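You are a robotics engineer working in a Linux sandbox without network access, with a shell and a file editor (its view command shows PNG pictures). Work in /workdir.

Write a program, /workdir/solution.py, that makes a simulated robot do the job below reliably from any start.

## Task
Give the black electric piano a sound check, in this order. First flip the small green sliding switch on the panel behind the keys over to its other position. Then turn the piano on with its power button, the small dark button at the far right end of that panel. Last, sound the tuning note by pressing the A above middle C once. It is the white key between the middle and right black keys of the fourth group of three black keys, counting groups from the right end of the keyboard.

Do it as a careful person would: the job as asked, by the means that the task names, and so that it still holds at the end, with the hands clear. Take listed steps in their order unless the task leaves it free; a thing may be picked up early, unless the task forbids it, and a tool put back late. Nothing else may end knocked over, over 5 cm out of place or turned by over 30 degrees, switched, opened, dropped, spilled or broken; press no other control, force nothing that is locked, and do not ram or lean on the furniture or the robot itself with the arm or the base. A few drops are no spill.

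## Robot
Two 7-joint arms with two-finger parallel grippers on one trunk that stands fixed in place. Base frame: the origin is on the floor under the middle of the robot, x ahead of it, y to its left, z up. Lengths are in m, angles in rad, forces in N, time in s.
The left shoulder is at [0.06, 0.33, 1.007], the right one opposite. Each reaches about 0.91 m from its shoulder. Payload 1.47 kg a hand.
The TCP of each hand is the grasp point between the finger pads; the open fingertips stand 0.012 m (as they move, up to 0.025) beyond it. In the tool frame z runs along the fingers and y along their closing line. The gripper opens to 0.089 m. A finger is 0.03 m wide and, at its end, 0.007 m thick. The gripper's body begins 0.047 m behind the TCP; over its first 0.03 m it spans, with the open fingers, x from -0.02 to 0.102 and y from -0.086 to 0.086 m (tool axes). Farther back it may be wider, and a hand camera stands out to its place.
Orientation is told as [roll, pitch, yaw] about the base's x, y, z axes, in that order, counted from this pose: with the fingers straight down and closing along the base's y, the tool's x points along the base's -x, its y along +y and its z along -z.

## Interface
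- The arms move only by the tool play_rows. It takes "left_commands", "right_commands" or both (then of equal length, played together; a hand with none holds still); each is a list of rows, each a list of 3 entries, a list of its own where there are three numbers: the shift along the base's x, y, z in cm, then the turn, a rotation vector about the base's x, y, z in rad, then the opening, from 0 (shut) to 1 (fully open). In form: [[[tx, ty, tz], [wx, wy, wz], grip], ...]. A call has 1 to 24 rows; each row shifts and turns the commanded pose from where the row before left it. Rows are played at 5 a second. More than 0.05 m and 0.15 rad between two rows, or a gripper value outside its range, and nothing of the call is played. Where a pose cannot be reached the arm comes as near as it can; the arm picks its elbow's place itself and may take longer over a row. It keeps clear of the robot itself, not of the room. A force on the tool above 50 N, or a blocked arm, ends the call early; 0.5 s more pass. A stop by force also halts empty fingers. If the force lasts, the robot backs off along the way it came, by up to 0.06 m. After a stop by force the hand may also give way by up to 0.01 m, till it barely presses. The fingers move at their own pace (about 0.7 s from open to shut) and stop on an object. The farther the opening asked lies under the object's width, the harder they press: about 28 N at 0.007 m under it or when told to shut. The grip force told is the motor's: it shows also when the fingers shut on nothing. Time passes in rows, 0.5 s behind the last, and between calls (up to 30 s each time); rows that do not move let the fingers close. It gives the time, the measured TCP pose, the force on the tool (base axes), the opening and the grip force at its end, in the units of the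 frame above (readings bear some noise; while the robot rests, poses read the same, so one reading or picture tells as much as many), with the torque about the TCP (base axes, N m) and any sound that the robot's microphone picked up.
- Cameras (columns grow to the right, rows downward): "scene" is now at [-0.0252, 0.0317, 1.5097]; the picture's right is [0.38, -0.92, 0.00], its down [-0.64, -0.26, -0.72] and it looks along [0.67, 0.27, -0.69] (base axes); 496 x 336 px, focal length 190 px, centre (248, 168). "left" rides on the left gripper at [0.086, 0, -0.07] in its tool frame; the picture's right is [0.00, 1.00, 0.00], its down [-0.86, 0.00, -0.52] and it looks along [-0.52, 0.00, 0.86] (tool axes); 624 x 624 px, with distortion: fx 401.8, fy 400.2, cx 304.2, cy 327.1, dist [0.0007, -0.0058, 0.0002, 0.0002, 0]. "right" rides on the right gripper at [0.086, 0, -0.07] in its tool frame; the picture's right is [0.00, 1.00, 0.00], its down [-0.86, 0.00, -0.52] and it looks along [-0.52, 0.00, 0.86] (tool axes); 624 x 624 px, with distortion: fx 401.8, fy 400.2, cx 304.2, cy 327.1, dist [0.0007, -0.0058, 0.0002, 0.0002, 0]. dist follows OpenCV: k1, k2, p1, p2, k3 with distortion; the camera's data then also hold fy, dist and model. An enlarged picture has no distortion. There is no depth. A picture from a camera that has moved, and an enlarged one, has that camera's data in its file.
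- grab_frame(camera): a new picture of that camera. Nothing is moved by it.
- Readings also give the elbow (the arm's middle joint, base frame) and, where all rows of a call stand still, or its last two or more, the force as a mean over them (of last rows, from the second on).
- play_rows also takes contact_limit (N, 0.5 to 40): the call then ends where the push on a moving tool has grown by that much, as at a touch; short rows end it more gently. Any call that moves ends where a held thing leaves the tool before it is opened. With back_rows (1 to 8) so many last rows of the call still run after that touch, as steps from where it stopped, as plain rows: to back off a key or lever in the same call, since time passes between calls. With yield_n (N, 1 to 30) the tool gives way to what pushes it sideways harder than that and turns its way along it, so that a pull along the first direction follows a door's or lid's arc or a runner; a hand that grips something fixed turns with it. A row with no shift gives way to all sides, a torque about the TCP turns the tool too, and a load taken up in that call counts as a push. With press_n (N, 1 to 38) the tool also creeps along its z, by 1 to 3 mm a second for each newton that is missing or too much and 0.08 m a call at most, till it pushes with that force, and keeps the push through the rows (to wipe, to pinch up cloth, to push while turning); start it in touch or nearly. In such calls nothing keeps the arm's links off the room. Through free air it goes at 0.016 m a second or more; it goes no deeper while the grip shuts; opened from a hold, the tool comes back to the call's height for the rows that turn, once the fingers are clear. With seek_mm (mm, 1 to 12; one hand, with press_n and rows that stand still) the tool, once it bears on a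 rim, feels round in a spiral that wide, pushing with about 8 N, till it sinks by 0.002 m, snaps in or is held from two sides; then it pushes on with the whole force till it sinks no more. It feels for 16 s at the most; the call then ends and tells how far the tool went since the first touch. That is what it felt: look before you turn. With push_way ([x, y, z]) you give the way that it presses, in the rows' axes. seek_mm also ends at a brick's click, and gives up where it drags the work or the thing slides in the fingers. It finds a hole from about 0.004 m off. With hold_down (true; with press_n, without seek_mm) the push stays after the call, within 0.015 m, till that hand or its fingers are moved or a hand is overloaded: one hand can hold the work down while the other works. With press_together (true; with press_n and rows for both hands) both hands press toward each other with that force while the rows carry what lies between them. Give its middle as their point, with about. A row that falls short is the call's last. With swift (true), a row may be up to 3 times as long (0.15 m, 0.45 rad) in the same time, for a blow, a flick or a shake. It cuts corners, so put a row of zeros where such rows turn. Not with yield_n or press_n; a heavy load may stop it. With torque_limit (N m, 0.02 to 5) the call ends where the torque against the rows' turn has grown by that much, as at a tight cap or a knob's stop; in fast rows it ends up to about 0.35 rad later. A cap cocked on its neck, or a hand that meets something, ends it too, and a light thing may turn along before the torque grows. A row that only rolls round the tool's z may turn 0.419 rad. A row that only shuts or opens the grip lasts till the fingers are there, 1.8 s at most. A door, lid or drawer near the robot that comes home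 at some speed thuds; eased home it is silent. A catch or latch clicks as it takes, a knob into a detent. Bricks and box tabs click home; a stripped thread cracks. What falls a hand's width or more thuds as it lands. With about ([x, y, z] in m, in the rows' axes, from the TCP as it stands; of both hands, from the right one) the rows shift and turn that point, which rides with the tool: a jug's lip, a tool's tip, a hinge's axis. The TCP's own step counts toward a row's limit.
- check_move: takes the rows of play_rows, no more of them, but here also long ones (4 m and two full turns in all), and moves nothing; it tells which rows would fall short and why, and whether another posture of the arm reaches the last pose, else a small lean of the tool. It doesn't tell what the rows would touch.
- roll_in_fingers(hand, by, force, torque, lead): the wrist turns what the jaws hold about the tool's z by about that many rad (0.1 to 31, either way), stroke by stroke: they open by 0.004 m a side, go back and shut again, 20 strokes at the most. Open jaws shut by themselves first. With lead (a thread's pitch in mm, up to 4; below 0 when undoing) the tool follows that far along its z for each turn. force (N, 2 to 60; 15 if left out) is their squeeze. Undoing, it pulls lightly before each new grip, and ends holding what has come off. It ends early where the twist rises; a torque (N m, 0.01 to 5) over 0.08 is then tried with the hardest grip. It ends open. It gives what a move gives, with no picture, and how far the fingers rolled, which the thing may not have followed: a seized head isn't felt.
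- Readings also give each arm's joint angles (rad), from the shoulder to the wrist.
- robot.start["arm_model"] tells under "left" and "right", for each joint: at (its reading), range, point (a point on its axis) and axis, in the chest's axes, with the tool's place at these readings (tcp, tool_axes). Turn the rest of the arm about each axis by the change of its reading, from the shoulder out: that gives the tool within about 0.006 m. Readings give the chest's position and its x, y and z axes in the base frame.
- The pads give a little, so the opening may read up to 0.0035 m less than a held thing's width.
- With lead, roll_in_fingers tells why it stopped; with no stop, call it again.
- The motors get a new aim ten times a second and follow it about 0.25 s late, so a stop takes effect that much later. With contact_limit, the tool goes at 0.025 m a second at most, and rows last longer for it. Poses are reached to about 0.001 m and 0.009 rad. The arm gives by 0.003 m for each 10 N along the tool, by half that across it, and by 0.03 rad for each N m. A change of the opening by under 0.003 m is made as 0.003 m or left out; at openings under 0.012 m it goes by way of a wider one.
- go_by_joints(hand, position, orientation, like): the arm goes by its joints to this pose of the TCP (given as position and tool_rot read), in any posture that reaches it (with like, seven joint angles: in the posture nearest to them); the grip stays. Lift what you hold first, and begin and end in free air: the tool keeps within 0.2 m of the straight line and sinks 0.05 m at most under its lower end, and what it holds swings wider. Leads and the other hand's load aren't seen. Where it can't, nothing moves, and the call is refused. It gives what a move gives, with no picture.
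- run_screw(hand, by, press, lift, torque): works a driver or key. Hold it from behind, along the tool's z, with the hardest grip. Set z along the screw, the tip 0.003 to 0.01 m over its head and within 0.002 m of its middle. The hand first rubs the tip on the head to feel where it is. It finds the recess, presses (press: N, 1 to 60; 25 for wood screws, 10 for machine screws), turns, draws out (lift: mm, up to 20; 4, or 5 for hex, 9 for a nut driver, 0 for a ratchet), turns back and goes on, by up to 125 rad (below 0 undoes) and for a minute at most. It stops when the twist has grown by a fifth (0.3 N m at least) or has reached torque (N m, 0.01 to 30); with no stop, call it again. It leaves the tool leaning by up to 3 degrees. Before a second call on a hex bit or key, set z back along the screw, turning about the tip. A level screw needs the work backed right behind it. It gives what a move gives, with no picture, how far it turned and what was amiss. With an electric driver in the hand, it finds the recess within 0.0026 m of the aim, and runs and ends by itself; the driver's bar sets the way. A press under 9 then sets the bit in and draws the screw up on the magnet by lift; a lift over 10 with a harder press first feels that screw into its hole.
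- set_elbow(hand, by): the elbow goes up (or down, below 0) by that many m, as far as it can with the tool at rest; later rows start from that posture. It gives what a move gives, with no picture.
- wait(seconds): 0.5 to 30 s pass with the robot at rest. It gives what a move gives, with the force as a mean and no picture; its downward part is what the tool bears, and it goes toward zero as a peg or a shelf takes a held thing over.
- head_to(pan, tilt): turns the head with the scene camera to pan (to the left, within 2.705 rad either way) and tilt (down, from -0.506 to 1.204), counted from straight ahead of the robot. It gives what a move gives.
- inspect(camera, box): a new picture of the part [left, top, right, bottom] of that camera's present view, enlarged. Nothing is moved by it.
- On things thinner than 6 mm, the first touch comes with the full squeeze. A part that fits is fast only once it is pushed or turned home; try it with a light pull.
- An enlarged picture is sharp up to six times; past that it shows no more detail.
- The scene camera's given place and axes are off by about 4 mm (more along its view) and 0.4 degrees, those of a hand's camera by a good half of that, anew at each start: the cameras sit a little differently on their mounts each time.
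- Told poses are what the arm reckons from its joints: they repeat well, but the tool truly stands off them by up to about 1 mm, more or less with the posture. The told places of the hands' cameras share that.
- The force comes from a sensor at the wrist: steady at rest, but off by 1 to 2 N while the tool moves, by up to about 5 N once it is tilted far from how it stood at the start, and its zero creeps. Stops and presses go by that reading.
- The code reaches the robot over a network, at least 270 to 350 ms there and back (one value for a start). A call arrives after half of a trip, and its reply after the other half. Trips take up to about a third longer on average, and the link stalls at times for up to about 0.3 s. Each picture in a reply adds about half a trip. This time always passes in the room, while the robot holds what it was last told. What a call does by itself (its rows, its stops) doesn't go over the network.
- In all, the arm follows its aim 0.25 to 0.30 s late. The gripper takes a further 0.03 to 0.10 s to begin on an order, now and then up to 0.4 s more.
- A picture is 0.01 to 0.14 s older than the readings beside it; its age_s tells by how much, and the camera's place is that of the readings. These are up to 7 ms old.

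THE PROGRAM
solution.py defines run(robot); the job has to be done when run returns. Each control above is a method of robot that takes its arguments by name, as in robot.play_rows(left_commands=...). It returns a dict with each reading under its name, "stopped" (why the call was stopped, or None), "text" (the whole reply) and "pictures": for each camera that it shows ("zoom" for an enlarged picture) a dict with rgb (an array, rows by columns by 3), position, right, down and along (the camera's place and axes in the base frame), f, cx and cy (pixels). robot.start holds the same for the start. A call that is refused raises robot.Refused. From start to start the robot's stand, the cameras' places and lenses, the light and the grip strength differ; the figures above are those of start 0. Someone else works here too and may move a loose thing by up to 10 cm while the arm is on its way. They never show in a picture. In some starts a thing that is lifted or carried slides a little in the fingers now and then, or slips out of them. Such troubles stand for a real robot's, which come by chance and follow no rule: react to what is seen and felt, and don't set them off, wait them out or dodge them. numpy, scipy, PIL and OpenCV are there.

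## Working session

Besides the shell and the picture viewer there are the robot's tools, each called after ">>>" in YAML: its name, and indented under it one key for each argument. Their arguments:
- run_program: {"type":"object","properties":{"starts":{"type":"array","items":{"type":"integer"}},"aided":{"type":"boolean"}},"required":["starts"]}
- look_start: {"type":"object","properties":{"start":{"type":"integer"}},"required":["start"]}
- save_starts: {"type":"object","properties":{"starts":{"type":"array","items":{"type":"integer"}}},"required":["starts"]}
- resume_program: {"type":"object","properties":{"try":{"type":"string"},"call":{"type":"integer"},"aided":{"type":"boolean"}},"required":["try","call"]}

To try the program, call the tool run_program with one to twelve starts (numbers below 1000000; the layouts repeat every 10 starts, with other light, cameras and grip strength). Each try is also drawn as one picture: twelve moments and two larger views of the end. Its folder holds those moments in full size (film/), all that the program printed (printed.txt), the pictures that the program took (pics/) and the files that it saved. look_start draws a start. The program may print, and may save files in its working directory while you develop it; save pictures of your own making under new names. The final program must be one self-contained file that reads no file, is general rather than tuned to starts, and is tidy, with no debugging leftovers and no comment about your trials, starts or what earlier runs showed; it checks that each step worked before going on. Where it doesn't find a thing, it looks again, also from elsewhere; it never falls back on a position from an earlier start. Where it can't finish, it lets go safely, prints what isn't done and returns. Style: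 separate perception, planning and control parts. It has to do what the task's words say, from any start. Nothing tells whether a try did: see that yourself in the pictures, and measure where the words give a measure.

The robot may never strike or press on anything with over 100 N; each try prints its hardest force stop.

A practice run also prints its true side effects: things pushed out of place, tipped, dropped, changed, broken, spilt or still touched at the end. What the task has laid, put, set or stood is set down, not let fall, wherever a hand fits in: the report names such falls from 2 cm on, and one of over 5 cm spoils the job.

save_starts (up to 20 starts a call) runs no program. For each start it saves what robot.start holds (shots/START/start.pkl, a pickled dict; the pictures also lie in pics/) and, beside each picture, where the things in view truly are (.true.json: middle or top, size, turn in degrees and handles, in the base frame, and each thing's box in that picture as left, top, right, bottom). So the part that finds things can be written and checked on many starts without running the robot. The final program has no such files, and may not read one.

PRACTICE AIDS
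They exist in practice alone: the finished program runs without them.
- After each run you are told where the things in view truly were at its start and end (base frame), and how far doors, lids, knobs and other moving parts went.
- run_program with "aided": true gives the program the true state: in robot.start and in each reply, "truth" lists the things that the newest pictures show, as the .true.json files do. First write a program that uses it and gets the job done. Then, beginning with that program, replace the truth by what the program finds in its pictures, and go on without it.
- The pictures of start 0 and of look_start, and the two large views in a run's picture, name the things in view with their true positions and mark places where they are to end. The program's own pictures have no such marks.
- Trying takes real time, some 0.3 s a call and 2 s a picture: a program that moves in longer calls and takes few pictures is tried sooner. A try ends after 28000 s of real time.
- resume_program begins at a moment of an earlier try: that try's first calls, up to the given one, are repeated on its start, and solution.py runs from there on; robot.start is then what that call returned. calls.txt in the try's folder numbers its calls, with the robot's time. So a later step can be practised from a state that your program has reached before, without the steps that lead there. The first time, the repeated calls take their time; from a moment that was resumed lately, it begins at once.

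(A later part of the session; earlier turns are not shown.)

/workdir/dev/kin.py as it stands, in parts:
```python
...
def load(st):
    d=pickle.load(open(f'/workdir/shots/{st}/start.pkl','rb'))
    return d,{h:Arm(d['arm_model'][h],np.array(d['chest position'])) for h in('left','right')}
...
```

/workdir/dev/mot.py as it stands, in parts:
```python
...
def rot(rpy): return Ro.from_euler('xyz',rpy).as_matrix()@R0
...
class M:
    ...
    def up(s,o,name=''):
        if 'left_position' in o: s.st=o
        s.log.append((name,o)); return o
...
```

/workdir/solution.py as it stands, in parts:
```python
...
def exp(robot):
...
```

View /tmp/a.png

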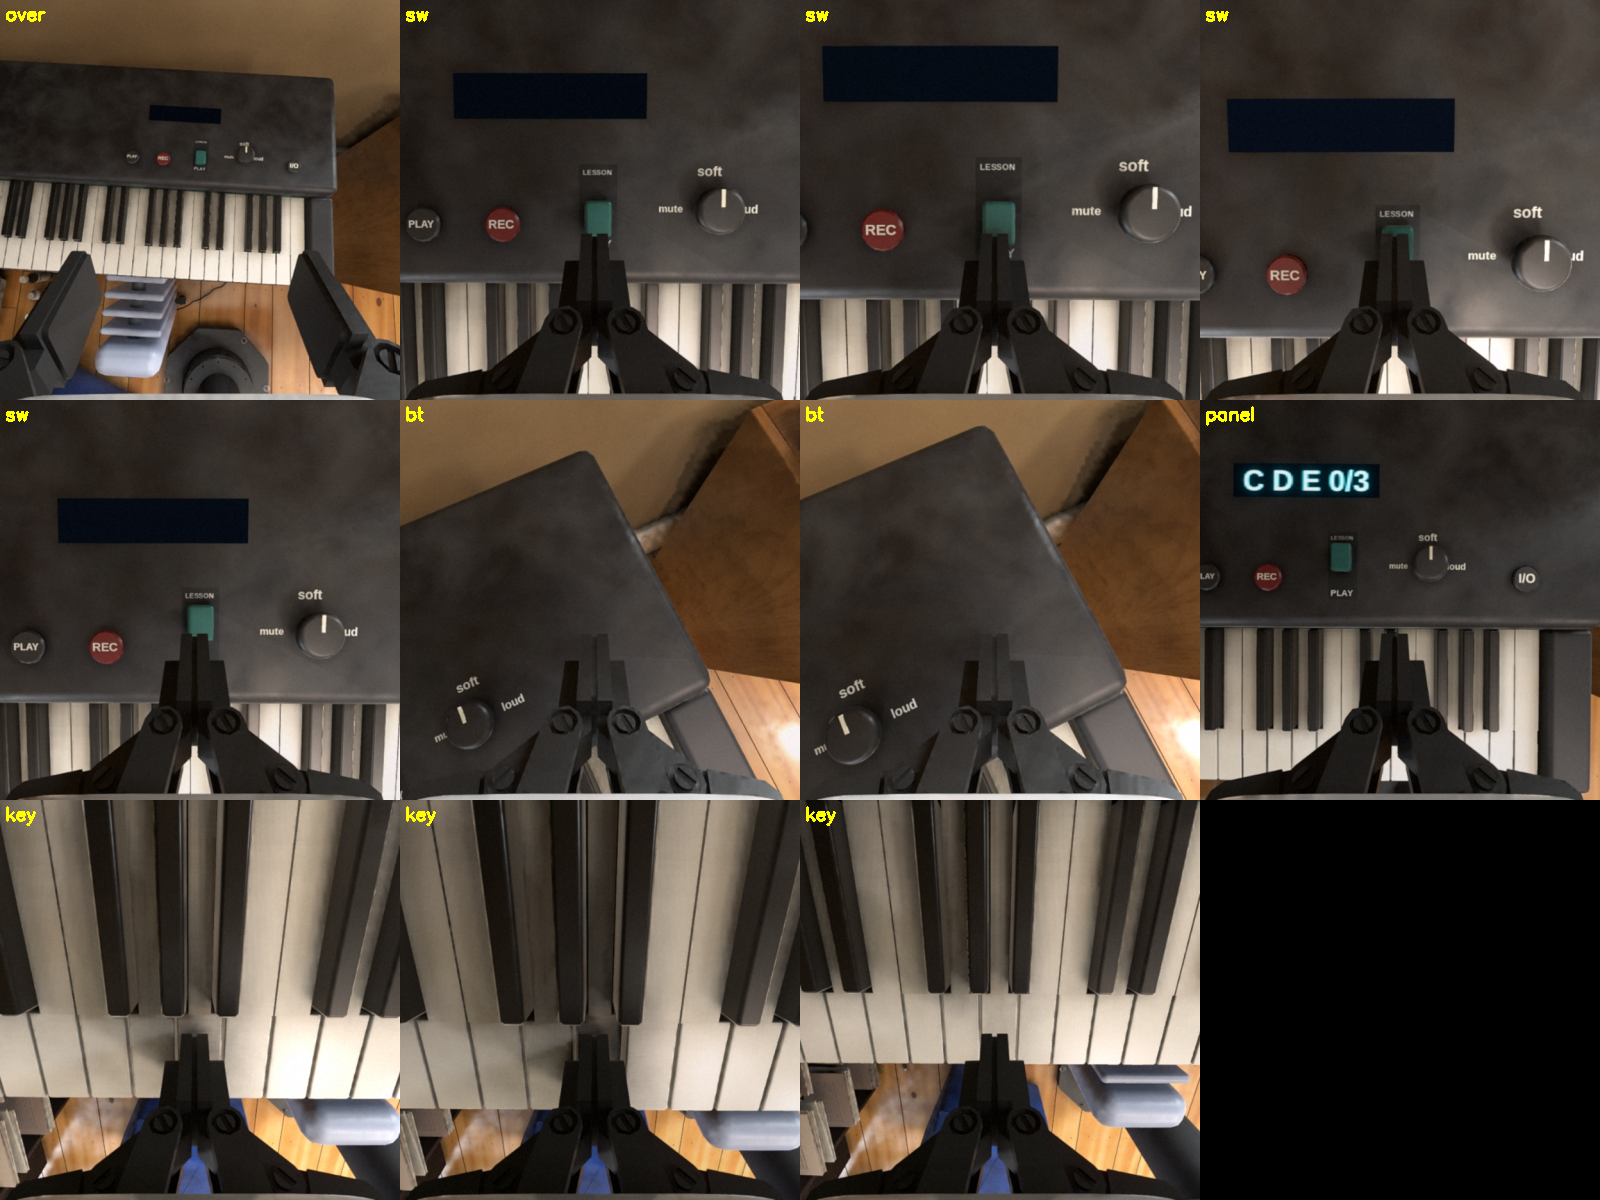

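```bash
cd /workdir; cat > dev/p0_head.py <<'E'
"""Sound check of an electric piano: flip the green switch, power it on, play the tuning A.

The keyboard is found in the hand camera's pictures and gives a frame for everything else.
Each control is then found from close by and worked with the shut fingertips, under a force
limit, and the outcome is checked before the next step begins.
"""
from dataclasses import dataclass, replace

import cv2
import numpy as np
from scipy import ndimage, optimize
from scipy.spatial.transform import Rotation

UP = np.array([0.0, 0.0, 1.0])

# The gripper, in tool axes.
FINGERS_DOWN = np.diag([-1.0, 1.0, -1.0])
FINGER_HALF_WIDTH = 0.015
FINGER_REACH = 0.025
PRESSING_EDGE = np.array([-FINGER_HALF_WIDTH, 0.0, FINGER_REACH])  # lowest when leaning ahead
CAMERA_MOUNT = np.array([0.086, 0.0, -0.07])

# The instrument. Depths count from the keys' front edge, heights from the white keys' tops.
KEY_PITCH = 0.0235
OCTAVE = 7 * KEY_PITCH
KEY_LENGTH = 0.148
KEY_DIP = 0.010
BLACK_FRONT = 0.050
BLACK_WIDTH = 0.0125
BLACK_HEIGHT = 0.012
BLACK_KEY_SEAMS = (1, 2, 3, 5, 6)  # white-key seams that bear a black key, leftward from B|C
CASE_END = 0.065                   # how far the case goes on past the last B key
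PANEL_HEIGHT = 0.032
PANEL_FRONT = 0.160
CONTROL_ROW = 0.200
PANEL_BACK = 0.320
KNOB_SIZE = (0.022, 0.016)
KNOB_HEIGHT = 0.0095
SWITCH_TRAVEL = 0.012
BUTTON_RADIUS = 0.011
BUTTON_HEIGHT = 0.004

TUNING_GROUP = 4                   # which group of three black keys, counted from the right


class Trouble(Exception):
    """The job cannot go on."""


E
cat > dev/p1_percept.py <<'E'
# ------------------------------------------------------------------------------------------
# Perception
# ------------------------------------------------------------------------------------------

class View:
    """A hand camera's picture, with the pose of the shut gripper that partly hides it."""

    def __init__(self, picture, tcp, axes):
        self.rgb = np.asarray(picture["rgb"], np.float32)
        self.grey = self.rgb.mean(axis=2)
        self.position = np.array(picture["position"], float)
        self.frame = np.array([picture["right"], picture["down"], picture["along"]], float)
        self.focal = np.array([picture["f"], picture.get("fy", picture["f"])])
        self.centre = np.array([picture["cx"], picture["cy"]])
        self.distortion = np.array(picture.get("dist", np.zeros(5)), float)
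        self.tcp, self.axes = tcp, axes

    def pixels(self, points):
        rays = (points - self.position) @ self.frame.T
        x, y = np.moveaxis(rays[..., :2] / np.maximum(rays[..., 2:], 1e-3), -1, 0).clip(-2, 2)
        k1, k2, p1, p2, k3 = self.distortion
        r2 = np.minimum(x * x + y * y, 1.5)
        radial = 1 + r2 * (k1 + r2 * (k2 + r2 * k3))
        bent = np.stack([x * radial + 2 * p1 * x * y + p2 * (r2 + 2 * x * x),
                         y * radial + 2 * p2 * x * y + p1 * (r2 + 2 * y * y)], axis=-1)
        return (bent * self.focal + self.centre).astype(np.float32)

    def sample(self, points, colour=False):
        """The picture's values at a 2-D array of points in the base frame."""
        return cv2.remap(self.rgb if colour else self.grey, self.pixels(points), None,
                         cv2.INTER_LINEAR, borderMode=cv2.BORDER_REPLICATE)

    def sees(self, points):
        """Which points lie inside the picture and are not behind the fingers."""
        pixels = self.pixels(points)
        inside = ((pixels > 1) & (pixels < np.array(self.grey.shape[::-1]) - 2)).all(axis=-1)
        eye = (self.position - self.tcp) @ self.axes
        rays = (points - self.position) @ self.axes
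        on_fingers = eye + rays * (FINGER_HALF_WIDTH - eye[0]) / np.minimum(rays[..., :1], -1e-6)
        across, ahead = np.abs(on_fingers[..., 1]), on_fingers[..., 2]
        half_span = np.where(ahead > 0.007, 0.011, 0.017 + 1.8 * np.maximum(0, -0.014 - ahead))
        return inside & ~((ahead < FINGER_REACH) & (across < half_span))


@dataclass(frozen=True)
class Keyboard:
    """A frame on the white keys' tops, at the front end of a seam between a B and a C key.

    Its coordinates are depth (away from the player), left (toward the low notes) and height.
    """
    origin: np.ndarray
    yaw: float

    @property
    def inward(self):
        return np.array([np.cos(self.yaw), np.sin(self.yaw), 0.0])

    @property
    def leftward(self):
        return np.cross(UP, self.inward)

    def point(self, depth, left, height=0.0):
        return self.origin + depth * self.inward + left * self.leftward + height * UP

    def grid(self, depths, lefts, height=0.0):
        return self.point(depths[:, None, None], lefts[None, :, None], height)

    def local(self, point):
        return np.array([self.inward, self.leftward, UP]) @ (point - self.origin)

    def moved(self, depth=0.0, left=0.0, height=0.0):
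        return replace(self, origin=self.point(depth, left, height))


def standardised(values):
    values = values - values.mean()
    return values / (values.std() + 1e-6)


def blackness(depth, left, softness):
    """1 on a black key's footprint and 0 off it, with a ramp between."""
    seams = np.array(BLACK_KEY_SEAMS) * KEY_PITCH
    aside = np.abs(np.mod(left, OCTAVE)[..., None] - seams).min(axis=-1)
    inside = np.minimum(BLACK_WIDTH / 2 - aside, depth - BLACK_FRONT)
    return np.clip(0.5 + inside / softness, 0, 1)


def expected_keys(view, keyboard, depths, lefts):
    """How bright the white keys' plane should look, the black keys' parallax included."""
    eye = keyboard.local(view.position)
    depth, left = np.meshgrid(depths, lefts, indexing="ij")
    black = [blackness(depth + (eye[0] - depth) * share, left + (eye[1] - left) * share, 0.003)
             for share in np.linspace(0, BLACK_HEIGHT / eye[2], 3)]
    from_seam = np.abs(np.mod(left + KEY_PITCH / 2, KEY_PITCH) - KEY_PITCH / 2)
    return (1 - np.max(black, axis=0)) * (1 - 0.3 * np.exp(-(from_seam / 0.0012) ** 2))


def group_lefts(index, step):
    """Places across one group of black keys. Even indices are threes, odd ones are twos."""
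    octave, is_pair = divmod(index, 2)
    first, last = (4, 7) if is_pair else (0, 4)
    return octave * OCTAVE + np.arange(first * KEY_PITCH, last * KEY_PITCH, step)


def group_match(view, keyboard, index):
    """Correlation of a group of black keys with the picture, or None if it is out of sight."""
    depths, lefts = np.arange(0.065, 0.130, 0.002), group_lefts(index, 0.001)
    points = keyboard.grid(depths, lefts)
    rows = view.sees(points).all(axis=1)
    if rows.mean() < 0.4:
        return None
    seen = view.sample(points)[rows]
    expected = expected_keys(view, keyboard, depths, lefts)[rows]
    return float(np.mean(standardised(seen) * standardised(expected)))


def group_is_there(view, keyboard, index):
    match = group_match(view, keyboard, index)
    return match is not None and match > 0.55


def search_keyboard(view):
    """The rough pose at which two octaves of keys look most like the picture."""
    step = 0.003
    depths, lefts = np.arange(0.004, KEY_LENGTH, step), np.arange(0, 2 * OCTAVE, step)
    template = 1 - blackness(*np.meshgrid(depths, lefts, indexing="ij"), 2 * step)
    best_score, best = -1.0, None
    for distance in np.geomspace(0.30, 0.80, 34):
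        below = view.position + view.frame[2] * distance / -view.frame[2, 2]
        span = np.arange(-0.9 * distance, 0.9 * distance, step)
        level = view.sample(Keyboard(below, 0.0).grid(span, span))
        middle = -span[0] / step
        for yaw in np.radians(np.arange(-24, 25, 4)):
            turn = cv2.getRotationMatrix2D((middle, middle), -np.degrees(yaw), 1.0)
            turned = cv2.warpAffine(level, turn, level.shape, borderMode=cv2.BORDER_REPLICATE)
            scores = cv2.matchTemplate(turned, template.astype(np.float32), cv2.TM_CCOEFF_NORMED)
            _, score, _, (column, row) = cv2.minMaxLoc(scores)
            if score > best_score:
                best_score = score
                best = Keyboard(below, yaw).moved(span[row] - depths[0], span[column])
    return best


def refine_keyboard(view, keyboard):
    """Fits the pose to all groups of keys in sight. None if fewer than two are seen."""
    groups = [i for i in range(-12, 16) if (group_match(view, keyboard, i) or 0) > 0.35]
    if len(groups) < 2:
        return None
    depths = np.arange(0.008, 0.120, 0.002)
    patches = []
    for index in groups:
        lefts = group_lefts(index, 0.001)
        mask = view.sees(keyboard.grid(depths, lefts))
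        expected = expected_keys(view, keyboard, depths, lefts)
        patches.append((lefts, mask, standardised(expected[mask])))
    pivot = np.mean([lefts.mean() for lefts, _, _ in patches])
    anchor = keyboard.point(BLACK_FRONT, pivot)
    to_camera = (view.position - anchor) / (view.position - anchor)[2]

    def posed(change):
        place = anchor + np.array([change[0], change[1], 0.0]) + change[2] * to_camera
        return Keyboard(place, keyboard.yaw + 5 * change[3]).moved(-BLACK_FRONT, -pivot)

    def mismatch(change):
        trial = posed(change)
        return -sum(np.mean(standardised(view.sample(trial.grid(depths, lefts))[mask]) * expected)
                    for lefts, mask, expected in patches)

    simplex = np.vstack([np.zeros(4), 0.003 * np.eye(4)])
    fit = optimize.minimize(mismatch, simplex[0], method="Nelder-Mead",
                            options={"initial_simplex": simplex, "xatol": 1e-4, "fatol": 1e-4})
    return posed(fit.x)


def find_keyboard(view):
    """The keyboard's pose, at any of its octaves, or None."""
    keyboard = refine_keyboard(view, search_keyboard(view))
    keyboard = keyboard and refine_keyboard(view, keyboard)
    if keyboard and all(group_is_there(view, keyboard, index) for index in range(4)):
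        return keyboard
    return None


def anchor_at_right_end(view, keyboard):
    """The same keyboard, counted from its rightmost group of three black keys.

    None unless the picture shows that no more keys follow.
    """
    index = 0
    while group_is_there(view, keyboard, index - 1):
        index -= 1
    beyond = [group_match(view, keyboard, index - further) for further in (1, 2)]
    if index % 2 or beyond[0] is None or max(match or 0 for match in beyond) > 0.55:
        return None
    return keyboard.moved(left=index // 2 * OCTAVE)


E
cat dev/p0_head.py dev/p1_percept.py > dev/per.py
cat > dev/t_kb.py <<'E'
import sys,pickle,json,time,numpy as np
from per import *
from mot import rot
for s in map(int,sys.argv[1:]):
    d=pickle.load(open(f'/workdir/shots/{s}/start.pkl','rb'))
    T={t['name']:t for t in json.load(open(f'/workdir/shots/{s}/pics/000_left.true.json'))['things']}
    k=T['piano a four key']; yaw=np.arctan2(k['axis'][0],-k['axis'][1])
    tr=Keyboard(np.array(k['handles'][0]),yaw).moved(-.025,-22.5*KEY_PITCH)
    for h in ('left',):
        v=View(d['pictures'][h],np.array(d[h+'_position']),rot(d[h+'_tool_rot']))
        t=time.time(); c=search_keyboard(v); t1=time.time()-t; r=refine_keyboard(v,c); r=r and refine_keyboard(v,r)
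        def e(k):
            if k is None: return None
            l=tr.local(k.origin); n=round(l[1]/OCTAVE); l[1]-=n*OCTAVE; return n,np.round(l*1000,1).tolist(),round(np.degrees(k.yaw-yaw),1)
        n=e(r)[0] if r else 0
        print(s,h,e(c),e(r),'%.1f %.1f'%(t1,time.time()-t), r and ' '.join('--' if m is None else '%d'%(100*m) for m in [group_match(v,r,i-2*n) for i in range(-2,9)]))
E
cd dev; python t_kb.py $(seq 0 19)
```

```text
0 left (1, [2.9, -0.9, 8.2], np.float64(2.3)) (1, [1.2, 2.3, 2.7], np.float64(-0.1)) 1.0 1.4 -- 64 80 84 -- -- -- 88 87 67 75
1 left (1, [-6.2, -1.3, 7.3], np.float64(1.7)) (1, [-14.9, 2.7, 1.2], np.float64(-1.5)) 0.9 1.1 -- -- 17 59 -- -- -- -- 72 45 76
2 left (1, [2.8, -1.9, 2.0], np.float64(0.6)) (1, [4.6, -0.7, 0.2], np.float64(0.3)) 0.9 1.2 -- -- -- -- 91 87 79 81 79 89 93
3 left (1, [-3.8, 1.5, -7.3], np.float64(-1.1)) (1, [-2.7, -1.7, -6.3], np.float64(-0.2)) 0.9 1.3 -- 50 76 79 -- -- -- 86 83 92 93
4 left (1, [-2.7, 1.1, 5.3], np.float64(0.6)) (1, [0.7, -1.3, 1.7], np.float64(0.5)) 0.9 1.2 -- 51 68 76 -- -- -- 89 82 19 48
5 left (1, [-5.5, 0.8, 5.5], np.float64(1.1)) (1, [-2.6, 2.7, -1.3], np.float64(-0.2)) 0.9 1.4 -- 66 74 82 79 -- -- 86 83 61 89
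6 left (1, [-7.4, 5.1, 9.7], np.float64(-0.0)) (1, [-1.2, 5.9, 1.3], np.float64(-0.0)) 0.9 1.3 31 24 71 85 -- -- 80 85 85 94 --
7 left (1, [-4.2, -4.6, 4.9], np.float64(1.1)) (1, [-0.2, -3.8, -4.2], np.float64(-0.3)) 0.9 1.3 -- -14 75 90 -- -- -- 86 60 91 --
8 left (1, [-4.6, 4.1, 3.8], np.float64(-0.0)) (1, [4.0, 2.8, -5.4], np.float64(0.3)) 0.9 1.3 44 3 69 88 -- -- 82 83 81 95 --
9 left (1, [-5.1, -0.3, 1.2], np.float64(0.0)) (1, [0.1, -1.9, -4.1], np.float64(-0.0)) 0.9 1.2 -- -- -- 49 81 -- -- -- 81 45 84
10 left (1, [3.2, -2.4, -3.0], np.float64(2.3)) (1, [-0.5, 2.1, -5.6], np.float64(0.1)) 0.9 1.3 -- -- 72 76 82 -- -- 84 84 77 92
11 left (1, [-1.0, -4.4, 4.5], np.float64(1.7)) (1, [0.3, -1.1, -3.6], np.float64(-0.3)) 0.9 1.4 59 -14 60 85 -- -- -- 87 67 46 82
12 left (1, [-6.1, 0.8, 0.3], np.float64(0.6)) (1, [-1.6, 0.3, -5.1], np.float64(0.3)) 0.9 1.3 -- 12 71 85 -- -- 78 86 65 94 --
13 left (1, [-6.2, 7.3, 8.6], np.float64(-1.1)) (1, [1.4, 5.0, 2.1], np.float64(-0.1)) 0.9 1.2 -- 64 74 84 -- -- -- 88 63 68 --
14 left (1, [-8.4, 2.8, 8.2], np.float64(0.6)) (1, [3.6, 1.4, -1.5], np.float64(0.5)) 0.9 1.2 -- 49 25 78 -- -- -- 90 57 43 77
15 left (1, [8.9, -4.4, -3.4], np.float64(1.7)) (1, [6.9, -2.4, -5.1], np.float64(0.3)) 0.9 1.5 -- 63 67 85 82 -- -- 88 78 54 92
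16 left (1, [-0.7, -0.2, -4.9], np.float64(-0.0)) (1, [2.5, -0.6, -6.9], np.float64(0.3)) 0.9 1.3 59 -3 66 88 -- -- 83 80 77 95 --
17 left (1, [0.4, -0.8, 5.3], np.float64(1.1)) (1, [3.1, -0.2, -3.4], np.float64(0.1)) 0.9 1.5 -- -- 84 87 88 86 84 85 78 88 91
18 left (1, [2.0, -0.9, -1.9], np.float64(-0.0)) (1, [3.5, 0.3, -4.5], np.float64(0.3)) 0.9 1.3 59 -8 57 -- -- -- 82 69 74 94 --
19 left (1, [-10.8, 2.4, 12.9], np.float64(0.0)) (1, [-0.4, 2.0, 2.7], np.float64(-0.0)) 0.9 1.4 -- 66 80 84 83 -- -- 87 76 52 91
```

```bash
cd /workdir; cat > dev/p2_panel.py <<'E'
def finger_offset(view):
    """How far along the tool's y the shut fingertips appear off their known place, or None.

    This is the camera's mounting error. It needs white keys behind the fingertips.
    """
    step, half_thickness = 0.0002, 0.0062
    across, ahead = np.arange(-0.016, 0.016, step), np.arange(0.007, 0.014, 0.0005)
    in_tool = np.stack(np.broadcast_arrays(FINGER_HALF_WIDTH, across, ahead[:, None]), axis=-1)
    profile = np.log(view.sample(view.tcp + in_tool @ view.axes.T).mean(axis=0) + 5)
    slope = ndimage.gaussian_filter1d(profile, 2.5, order=1) / step
    offsets = np.arange(-0.008, 0.008, step / 2)
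    darkens = -np.interp(offsets - half_thickness, across, slope)
    brightens = np.interp(offsets + half_thickness, across, slope)
    edges = np.sqrt(darkens.clip(0) * brightens.clip(0))
    return float(offsets[edges.argmax()]) if edges.max() > 100 else None


def seam_offset(view, keyboard, left):
    """How far to the left the seams round the key at `left` lie from their places, or None."""
    step = 0.00025
    lefts = left + np.arange(-3 * KEY_PITCH, 3 * KEY_PITCH, step)
    points = keyboard.grid(np.arange(0.012, BLACK_FRONT - 0.008, 0.001), lefts)
    brightness = np.log(ndimage.gaussian_filter(view.sample(points), 1.5) + 5)
    lines = ndimage.black_tophat(brightness, size=(1, int(0.005 / step)))
    visible = view.sees(points)
    profile = (lines * visible).sum(axis=0) / np.maximum(visible.sum(axis=0), 1)
    seams = left + np.arange(-2.5, 3) * KEY_PITCH
    offsets = np.arange(-0.008, 0.008, step / 2)
    scores = np.sqrt(np.interp(offsets[:, None] + seams, lefts, profile)).mean(axis=1)
    return float(offsets[scores.argmax()]) if scores.max() > 1.5 * np.median(scores) else None


@dataclass(frozen=True)
class Blob:
    """A patch on the panel: its middle and size in keyboard coordinates."""
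    depth: float
    left: float
    length: float
    width: float
    fill: float


class PanelMap:
    """A strip of the panel as seen from straight above, at some height over its top."""
    STEP = 0.0005

    def __init__(self, view, keyboard, depths, height=0.0):
        middle = keyboard.local(view.position)[1]
        self.depths = np.arange(*depths, self.STEP)
        self.lefts = np.arange(max(middle - 0.2, -CASE_END + 0.015), middle + 0.2, self.STEP)
        points = keyboard.grid(self.depths, self.lefts, PANEL_HEIGHT + height)
        self.rgb = cv2.GaussianBlur(view.sample(points, colour=True), (0, 0), 0.8)
        self.visible = view.sees(points)

    def tint(self, channel):
        """How far a colour channel exceeds red, beyond what it does on the bare panel."""
        excess = np.log((self.rgb[..., channel] + 12) / (self.rgb[..., 0] + 12))
        return excess - np.median(excess[self.visible])

    def print_marks(self):
        """Where there is white lettering, the letters of a word joined."""
        grey = self.rgb.min(axis=2)
        strokes = ndimage.white_tophat(grey, size=int(0.006 / self.STEP)) * self.visible
        nearby_peak = ndimage.maximum_filter(strokes, size=int(0.012 / self.STEP))
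        letters = strokes > np.maximum(0.5 * nearby_peak, 0.2 * np.percentile(strokes, 99.9))
        return ndimage.binary_closing(letters, np.ones((1, int(0.004 / self.STEP))))

    def blobs(self, mask):
        """The connected patches of a mask that are wholly in sight."""
        labels, _ = ndimage.label(mask & self.visible)
        rim = ~ndimage.binary_erosion(self.visible)
        found = []
        for number, (rows, columns) in enumerate(ndimage.find_objects(labels), start=1):
            patch = labels[rows, columns] == number
            if not (patch & rim[rows, columns]).any():
                found.append(Blob(self.depths[rows].mean(), self.lefts[columns].mean(),
                                  patch.shape[0] * self.STEP, patch.shape[1] * self.STEP,
                                  patch.mean()))
        return found

    def words(self):
        return [blob for blob in self.blobs(self.print_marks())
                if 0.008 < blob.width < 0.028 and 0.0015 < blob.length < 0.014]


@dataclass(frozen=True)
class Switch:
    """The knob's middle in keyboard coordinates, and the way it can go: +1 is inward."""
    depth: float
    left: float
    free_way: int


def find_switch(view, keyboard):
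    """The green knob, and on which side its track is free, told by the labels at both ends."""
    strip = (PANEL_FRONT, CONTROL_ROW + 0.045)
    panel = PanelMap(view, keyboard, strip, KNOB_HEIGHT / 2)
    green = ndimage.gaussian_filter(panel.tint(1), 1.5)
    nearby_peak = ndimage.maximum_filter(green, size=int(0.02 / panel.STEP))
    knobs = [blob for blob in panel.blobs(green > np.maximum(0.5 * nearby_peak, 0.1))
             if blob.fill > 0.7
             and np.allclose([blob.length, blob.width], KNOB_SIZE, rtol=0.45, atol=0)]
    if len(knobs) != 1:
        return None
    knob = knobs[0]
    labels = [word.depth - knob.depth for word in PanelMap(view, keyboard, strip).words()
              if abs(word.left - knob.left) < 0.008
              and abs(word.depth - knob.depth) > KNOB_SIZE[0] / 2 + 0.002]
    if not labels or not min(labels) < 0 < max(labels):
        return None
    to_track_middle = (min(labels) + max(labels)) / 2
    return Switch(knob.depth, knob.left, 1 if to_track_middle > 0 else -1)


def find_power_button(view, keyboard):
    """The middle of the labelled button at the panel's far right end, in the base frame."""
    panel = PanelMap(view, keyboard, (PANEL_FRONT, CONTROL_ROW + 0.03), BUTTON_HEIGHT)
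    at_the_end = [word for word in panel.words() if word.left < 0.04 and word.length > 0.004]
    if len(at_the_end) != 1:
        return None
    return keyboard.point(at_the_end[0].depth, at_the_end[0].left, PANEL_HEIGHT + BUTTON_HEIGHT)


def display_is_lit(view, keyboard):
    """Whether the display behind the controls glows. None if it isn't seen."""
    panel = PanelMap(view, keyboard, (CONTROL_ROW + 0.04, PANEL_BACK))
    grey = panel.rgb.mean(axis=2)
    strokes = ndimage.white_tophat(grey, size=int(0.012 / panel.STEP))
    glowing = (strokes > 70) & (panel.tint(2) > 0) & panel.visible
    if glowing.sum() * panel.STEP ** 2 > 1e-4:
        return True
    glass = ndimage.gaussian_filter(panel.tint(2), 2) > 0.2
    if any(blob.width > 0.06 and blob.length > 0.015 for blob in panel.blobs(glass)):
        return False
    return None


E
cat > dev/p3_plan.py <<'E'
# ------------------------------------------------------------------------------------------
# Planning
# ------------------------------------------------------------------------------------------

SIDE = {"left": 1, "right": -1}
HOVER = 0.022          # the fingertips wait this far over what they will touch
KEY_HOVER = 0.015
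KEY_LEAN = 0.3
KEY_PRESS_DEPTH = 0.013
LEANS = (0.65, 0.75, 0.85)
BUTTON_LEANS = (0.35, 0.5, 0.65, 0.8, 0.9)


@dataclass(frozen=True)
class Pose:
    position: np.ndarray
    axes: np.ndarray

    @property
    def edge(self):
        return self.position + self.axes @ PRESSING_EDGE

    def shifted(self, shift):
        return replace(self, position=self.position + shift)


def hand_axes(lean, heading, spin=np.pi):
    """Fingers leaning toward the heading. At a half turn of spin the camera is on the far side."""
    return Rotation.from_euler("zyz", [spin, -lean, heading]).as_matrix() @ FINGERS_DOWN


def edge_at(point, lean, heading):
    axes = hand_axes(lean, heading)
    return Pose(point - axes @ PRESSING_EDGE, axes)


def camera_at(point, lean, heading):
    axes = hand_axes(lean, heading)
    return Pose(point - axes @ CAMERA_MOUNT, axes)


def rest_pose(hand, spin=np.pi):
    return Pose(np.array([0.38, 0.35 * SIDE[hand], 1.17]), hand_axes(0.0, 0.0, spin))


def survey_poses():
    """High views over the room in front of the robot."""
    for x, y, z, lean in ((0.50, 0.18, 1.35, 0.62), (0.50, 0.03, 1.32, 0.66),
                          (0.50, 0.35, 1.35, 0.62), (0.42, 0.12, 1.30, 0.85),
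                          (0.58, 0.10, 1.28, 0.55), (0.48, -0.08, 1.30, 0.70)):
        yield camera_at(np.array([x, y, z]), lean, 0.0)


def panel_views(keyboard):
    """For each of some viewpoints over the panel's right end, the poses that give it."""
    for depth, left, height in ((-0.01, 0.085, 0.22), (0.01, 0.105, 0.20), (-0.03, 0.065, 0.24),
                                (0.0, 0.120, 0.25), (-0.01, 0.050, 0.19), (-0.01, 0.20, 0.23)):
        eye = keyboard.point(CONTROL_ROW + depth, left, PANEL_HEIGHT + height)
        yield [camera_at(eye, lean, keyboard.yaw) for lean in LEANS]


def key_views(keyboard, key_left):
    """The same for viewpoints over a key."""
    for depth, aside, height in ((0.06, 0.0, 0.22), (0.04, -0.04, 0.24), (0.05, 0.02, 0.19)):
        eye = keyboard.point(depth, key_left + aside, height)
        yield [camera_at(eye, lean, keyboard.yaw) for lean in (KEY_LEAN, 0.5)]


def switch_approaches(keyboard, switch):
    """Poses over the bare panel from which the leaning fingertips can push the knob."""
    for lean in LEANS:
        overhang = KNOB_HEIGHT * np.tan(lean) ** -switch.free_way
        depth = switch.depth - switch.free_way * (KNOB_SIZE[0] / 2 + overhang + 0.005)
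        yield edge_at(keyboard.point(depth, switch.left, PANEL_HEIGHT + HOVER), lean, keyboard.yaw)


def button_approaches(button, shoulder):
    """Poses over the button, leaning away from the shoulder for reach, the most upright first."""
    heading = np.arctan2(*(button - shoulder)[1::-1])
    return [edge_at(button + HOVER * UP, lean, heading) for lean in BUTTON_LEANS]


def tuning_key_left():
    """The middle of the white key between the middle and right black keys of the group."""
    right_black, middle_black = BLACK_KEY_SEAMS[:2]
    return (TUNING_GROUP - 1) * OCTAVE + (right_black + middle_black) / 2 * KEY_PITCH


E
cat > dev/p4_ctrl.py <<'E'
# ------------------------------------------------------------------------------------------
# Control
# ------------------------------------------------------------------------------------------

MAX_ROWS = 24
ROW_SHIFT = 0.04
ROW_TURN = 0.14
REACH_MARGIN = 0.03


def row(shift, turn=(0.0, 0.0, 0.0)):
    return [(100 * np.asarray(shift)).tolist(), np.asarray(turn).tolist(), 0.0]


def gap(start, goal):
    turn = Rotation.from_matrix(goal.axes @ start.axes.T).as_rotvec()
    return goal.position - start.position, turn


@dataclass(frozen=True)
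class Stroke:
    """What came of a force-limited move."""
    met_resistance: bool
    clicked: bool
    edge: np.ndarray


class Arms:
    """Both arms, with shut fingers. One works at a time while the other rests."""

    def __init__(self, robot):
        self.robot = robot
        self.readings = robot.start
        self.hand = None
        chest = np.array(robot.start["chest position"])
        self.shoulders = {hand: chest + robot.start["arm_model"][hand]["point"][0]
                          for hand in SIDE}

    @property
    def pose(self):
        turn = Rotation.from_euler("xyz", self.readings[f"{self.hand}_tool_rot"]).as_matrix()
        return Pose(np.array(self.readings[f"{self.hand}_position"]), turn @ FINGERS_DOWN)

    def play(self, rows, **options):
        self.readings = self.robot.play_rows(**{f"{self.hand}_commands": rows}, **options)
        return self.readings

    def look(self):
        picture = self.robot.grab_frame(camera=self.hand)["pictures"][self.hand]
        return View(picture, self.pose.position, self.pose.axes)

    def move(self, goal):
        """Goes straight to a pose through free air and makes sure that it got there."""
        for _ in range(3):
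            shift, turn = gap(self.pose, goal)
            count = int(max(np.linalg.norm(shift) / ROW_SHIFT, np.linalg.norm(turn) / ROW_TURN)) + 1
            stopped = self.play([row(shift / count, turn / count)] * min(count, MAX_ROWS))["stopped"]
            shift, turn = gap(self.pose, goal)
            if np.linalg.norm(shift) < 0.003 and np.linalg.norm(turn) < 0.03:
                return
            if stopped:
                raise Trouble(f"the {self.hand} hand was stopped on its way: {stopped}")
        raise Trouble(f"the {self.hand} hand does not get to its place")

    def can_reach(self, goal):
        """Whether the arm gets to the pose and a little farther out."""
        outward = goal.position - self.shoulders[self.hand]
        rows = [row(*gap(self.pose, goal)), row(REACH_MARGIN * outward / np.linalg.norm(outward))]
        reply = self.robot.check_move(**{f"{self.hand}_commands": rows})
        return REACH_OK(reply)

    def move_to_first(self, poses):
        """Goes to the first pose within reach and returns it, or None if there is none."""
        goal = next((pose for pose in poses if self.can_reach(pose)), None)
        if goal:
            self.move(goal)
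        return goal

    def stroke(self, shift, force, row_length, back=None):
        """Moves slowly until the push has grown by `force`, then by `back` in the same call."""
        count = min(int(np.linalg.norm(shift) / row_length) + 1, MAX_ROWS - 2)
        rows, options = [row(shift / count)] * count, {"contact_limit": force}
        if back is not None:
            rows, options = rows + [row(back / 2)] * 2, dict(options, back_rows=2)
        reply = self.play(rows, **options)
        deepest = self.pose.edge - (0 if back is None else back)
        return Stroke(bool(reply["stopped"]), "click" in str(reply.get("heard")), deepest)

    def get_ready(self):
        """Brings both hands to rest, turning each wrist toward the middle of its range."""
        for self.hand in ("right", "left"):
            model = self.robot.start["arm_model"][self.hand]
            way = -np.sign(model["at"][-1] * model["axis"][-1][2])
            self.move(rest_pose(self.hand, way * np.pi / 2))
            self.move(rest_pose(self.hand))

    def take_hand_for(self, point):
        """Makes the hand whose shoulder is nearer to the point the working one."""
        hand = min(SIDE, key=lambda side: np.linalg.norm(point - self.shoulders[side]))
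        if hand != self.hand:
            self.withdraw()
            self.hand = hand

    def withdraw(self):
        """Lifts the working hand clear and takes it back to rest."""
        rest = rest_pose(self.hand)
        lift = min(0.08, rest.position[2] - 0.15 - self.pose.position[2])
        if lift > 0.005:
            self.play([row(lift / 3 * UP)] * 3)
        self.move(rest)


E
cat > dev/p5_job.py <<'E'
# ------------------------------------------------------------------------------------------
# The job
# ------------------------------------------------------------------------------------------

TOUCH_FORCE = 4.0
PUSH_FORCES = (10.0, 20.0, 35.0)   # the gentlest first


def survey(arms):
    """The keyboard's frame, counted from its right end."""
    for pose in survey_poses():
        if arms.move_to_first([pose]):
            view = arms.look()
            keyboard = find_keyboard(view)
            keyboard = keyboard and anchor_at_right_end(view, keyboard)
            if keyboard:
                return keyboard
    raise Trouble("the keyboard's right end was not found")


def look_for(arms, viewpoints, find, what):
    """Tries one viewpoint after another until `find` makes something of the picture."""
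    for poses in viewpoints:
        if arms.move_to_first(poses):
            found = find(arms.look())
            if found is not None:
                return found
    raise Trouble(f"{what} was not found")


def approach(arms, poses, what):
    pose = arms.move_to_first(poses)
    if pose is None:
        raise Trouble(f"{what} is out of reach")
    return pose


def push_knob(arms, keyboard, switch, force):
    """Feels for the panel beside the knob, then pushes the knob along just clear of the panel."""
    approach(arms, switch_approaches(keyboard, switch), "the switch")
    way = switch.free_way * keyboard.inward
    if arms.stroke(-(HOVER + 0.015) * UP, TOUCH_FORCE, 0.002).met_resistance:
        arms.play([row(0.0015 * UP)])
        arms.stroke((SWITCH_TRAVEL + 0.012 + 0.0005 * force) * way, force, 0.002)
    arms.play([row(-0.004 * way), row(0.015 * UP), row(0.015 * UP)])


def flip_switch(arms, keyboard):
    def locate():
        return look_for(arms, panel_views(keyboard), lambda view: find_switch(view, keyboard),
                        "the green switch")

    switch = first = locate()
    for force in PUSH_FORCES:
        push_knob(arms, keyboard, switch, force)
        switch = locate()
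        if switch.free_way != first.free_way:
            return
    raise Trouble("the switch does not go over")


def power_on(arms, keyboard):
    def read_panel(view):
        button, lit = find_power_button(view, keyboard), display_is_lit(view, keyboard)
        return None if lit is None or (button is None and not lit) else (button, lit)

    def locate():
        return look_for(arms, panel_views(keyboard), read_panel, "the power button or display")

    arms.take_hand_for(keyboard.point(CONTROL_ROW, 0.0, PANEL_HEIGHT))
    button, lit = locate()
    for force in PUSH_FORCES:
        if lit:
            return
        approach(arms, button_approaches(button, arms.shoulders[arms.hand]), "the power button")
        arms.stroke(-(HOVER + 0.012 + 0.0003 * force) * UP, force, 0.002, back=0.04 * UP)
        button, lit = locate()
    if not lit:
        raise Trouble("the display stays dark")


def centre_on_key(arms, keyboard, key_left):
    """Steers the hovering fingertips to the key's middle, judging both in the same picture."""
    for _ in range(5):
        view = arms.look()
        fingers, seams = finger_offset(view), seam_offset(view, keyboard, key_left)
        if fingers is None or seams is None:
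            arms.play([row(0.002 * keyboard.inward)])
            continue
        seen_at = keyboard.local(arms.pose.edge + fingers * view.axes[:, 1])[1]
        miss = key_left + seams - seen_at
        if abs(miss) < 0.0012:
            return
        arms.play([row(miss * keyboard.leftward)])
    raise Trouble("the fingertips could not be lined up with the key")


def sound_tuning_note(arms, keyboard):
    key_left, group = tuning_key_left(), 2 * (TUNING_GROUP - 1)

    def refit(view):
        fit = refine_keyboard(view, keyboard)
        fit = fit and refine_keyboard(view, fit)
        return fit if fit and group_is_there(view, fit, group) else None

    arms.take_hand_for(keyboard.point(0.0, key_left))
    keyboard = look_for(arms, key_views(keyboard, key_left), refit, "the A key")
    spot = keyboard.point(KEY_PRESS_DEPTH, key_left, KEY_HOVER)
    approach(arms, [edge_at(spot, lean, keyboard.yaw) for lean in (KEY_LEAN, 0.5)], "the A key")
    centre_on_key(arms, keyboard, key_left)
    press = arms.stroke(-(KEY_HOVER + KEY_DIP + 0.012) * UP, 8.0, 0.002, back=0.05 * UP)
    sunk = -keyboard.local(press.edge)[2]
    if not (press.clicked or (press.met_resistance and sunk > 0.7 * KEY_DIP)):
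        raise Trouble("the key was not felt or heard to go down")


def run(robot):
    arms = Arms(robot)
    steps = [("flip the green switch", flip_switch),
             ("turn the piano on", power_on),
             ("sound the A above middle C", sound_tuning_note)]
    try:
        arms.get_ready()
        keyboard = survey(arms)
        while steps:
            steps[0][1](arms, keyboard)
            steps.pop(0)
    except (Trouble, robot.Refused) as trouble:
        print(f"Not done: {', '.join(name for name, _ in steps)} ({trouble}).")
    try:
        arms.withdraw()
    except (Trouble, robot.Refused) as trouble:
        print(f"The hand is not back at rest ({trouble}).")
    if not steps:
        print("The sound check is done.")
E
cat > dev/wrap.py <<'E'


# ---- development logging only
import pickle as _pk
_run = run
class _Rec:
    def __init__(s, r): s._r = r; s.log = []; s.start = r.start; s.Refused = r.Refused
    def __getattr__(s, n):
        f = getattr(s._r, n)
        def g(**k):
            o = f(**k); s.log.append((n, k, o)); return o
        return g
def run(robot):
    r = _Rec(robot)
    try: _run(r)
    finally: _pk.dump((robot.start, r.log), open('log.pkl', 'wb'))
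E
cat > dev/build.sh <<'E'
cd /workdir/dev
cat p0_head.py p1_percept.py p2_panel.py p3_plan.py p4_ctrl.py p5_job.py > sol.py
cat sol.py "$@" > ../solution.py
E
cat > dev/x_check.py <<'E'
def REACH_OK(r): return True
def run(robot):
    a=Arms(robot); a.hand='left'
    for d in ([.1,0,0],[.55,-.2,-.3]):
        r=robot.check_move(left_commands=[row(d),row([.02,0,0])]); print(r)
    r=robot.check_move(left_commands=[row([0,0,0],[0,0,-2.5])]); print(r)
    r=robot.check_move(left_commands=[row([0,-.7,-.05])]); print(r)
E
sh dev/build.sh x_check.py
```

```text
(no output)
```

>>> run_program:
  starts: [0]

```text
start 0: the program ran to its end; ended at 1 s after 4 calls; force stops 0; side effects: none; picture: runs/005_start0/film.png
truly, at the start (base frame, m): piano mode switch middle [0.721, 0.091, 0.867], slid to 0.0 (shut 0.0, open 0.012); piano a four key middle [0.601, 0.468, 0.82], turned to -0.0 degrees (shut 0.0, open 2.0); vinyl record middle [0.675, -0.607, 0.814], turned -2.0 degrees
truly, at the end (base frame, m): piano mode switch middle [0.721, 0.091, 0.867], slid to 0.0 (shut 0.0, open 0.012); piano a four key middle [0.601, 0.468, 0.82], turned to -0.0 degrees (shut 0.0, open 2.0); vinyl record middle [0.675, -0.607, 0.814], turned -2.0 degrees
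truly, parts that move: piano mode switch slides from 0 (shut) to 12 (open) mm: 0 at the start, 0 to 0 on the way, 0 at the end; piano a four key turns from 0 (shut) to 2 (open) degrees: -0 at the start, -0 to -0 on the way, -0 at the end
{'stopped': None, 'text': 'every row is in reach', 'every row is in reach': '', 'pictures': {}}
{'stopped': None, 'text': 'left hand would fall short: row 1, 2 (row 1: the arm is stretched; short by 0.159 m and 0.0 rad; no clear posture reaches the last pose from here)', 'left hand would fall short': 'row 1, 2 (row 1: the arm is stretched; short by 0.159 m and 0.0 rad; no clear posture reaches the last pose from here)', 'pictures': {}}
{'stopped': None, 'text': "left hand would fall short: row 1 (row 1: the arm would meet the robot's body; short by 0.0 m and 0.576 rad; another posture of the arm reaches the last pose)", 'left hand would fall short': "row 1 (row 1: the arm would meet the robot's body; short by 0.0 m and 0.576 rad; another posture of the arm reaches the last pose)", 'pictures': {}}
{'stopped': None, 'text': 'left hand would fall short: row 1 (row 1: the arm is stretched; short by 0.252 m and 0.0 rad; no clear posture reaches the last pose from here)', 'left hand would fall short': 'row 1 (row 1: the arm is stretched; short by 0.252 m and 0.0 rad; no clear posture reaches the last pose from here)', 'pictures': {}}
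```

```bash
cd /workdir; sed -i 's/return REACH_OK(reply)/return "every row is in reach" in reply["text"]/' dev/p4_ctrl.py; sh dev/build.sh wrap.py; python -c "import solution"
```

```text
(no output)
```

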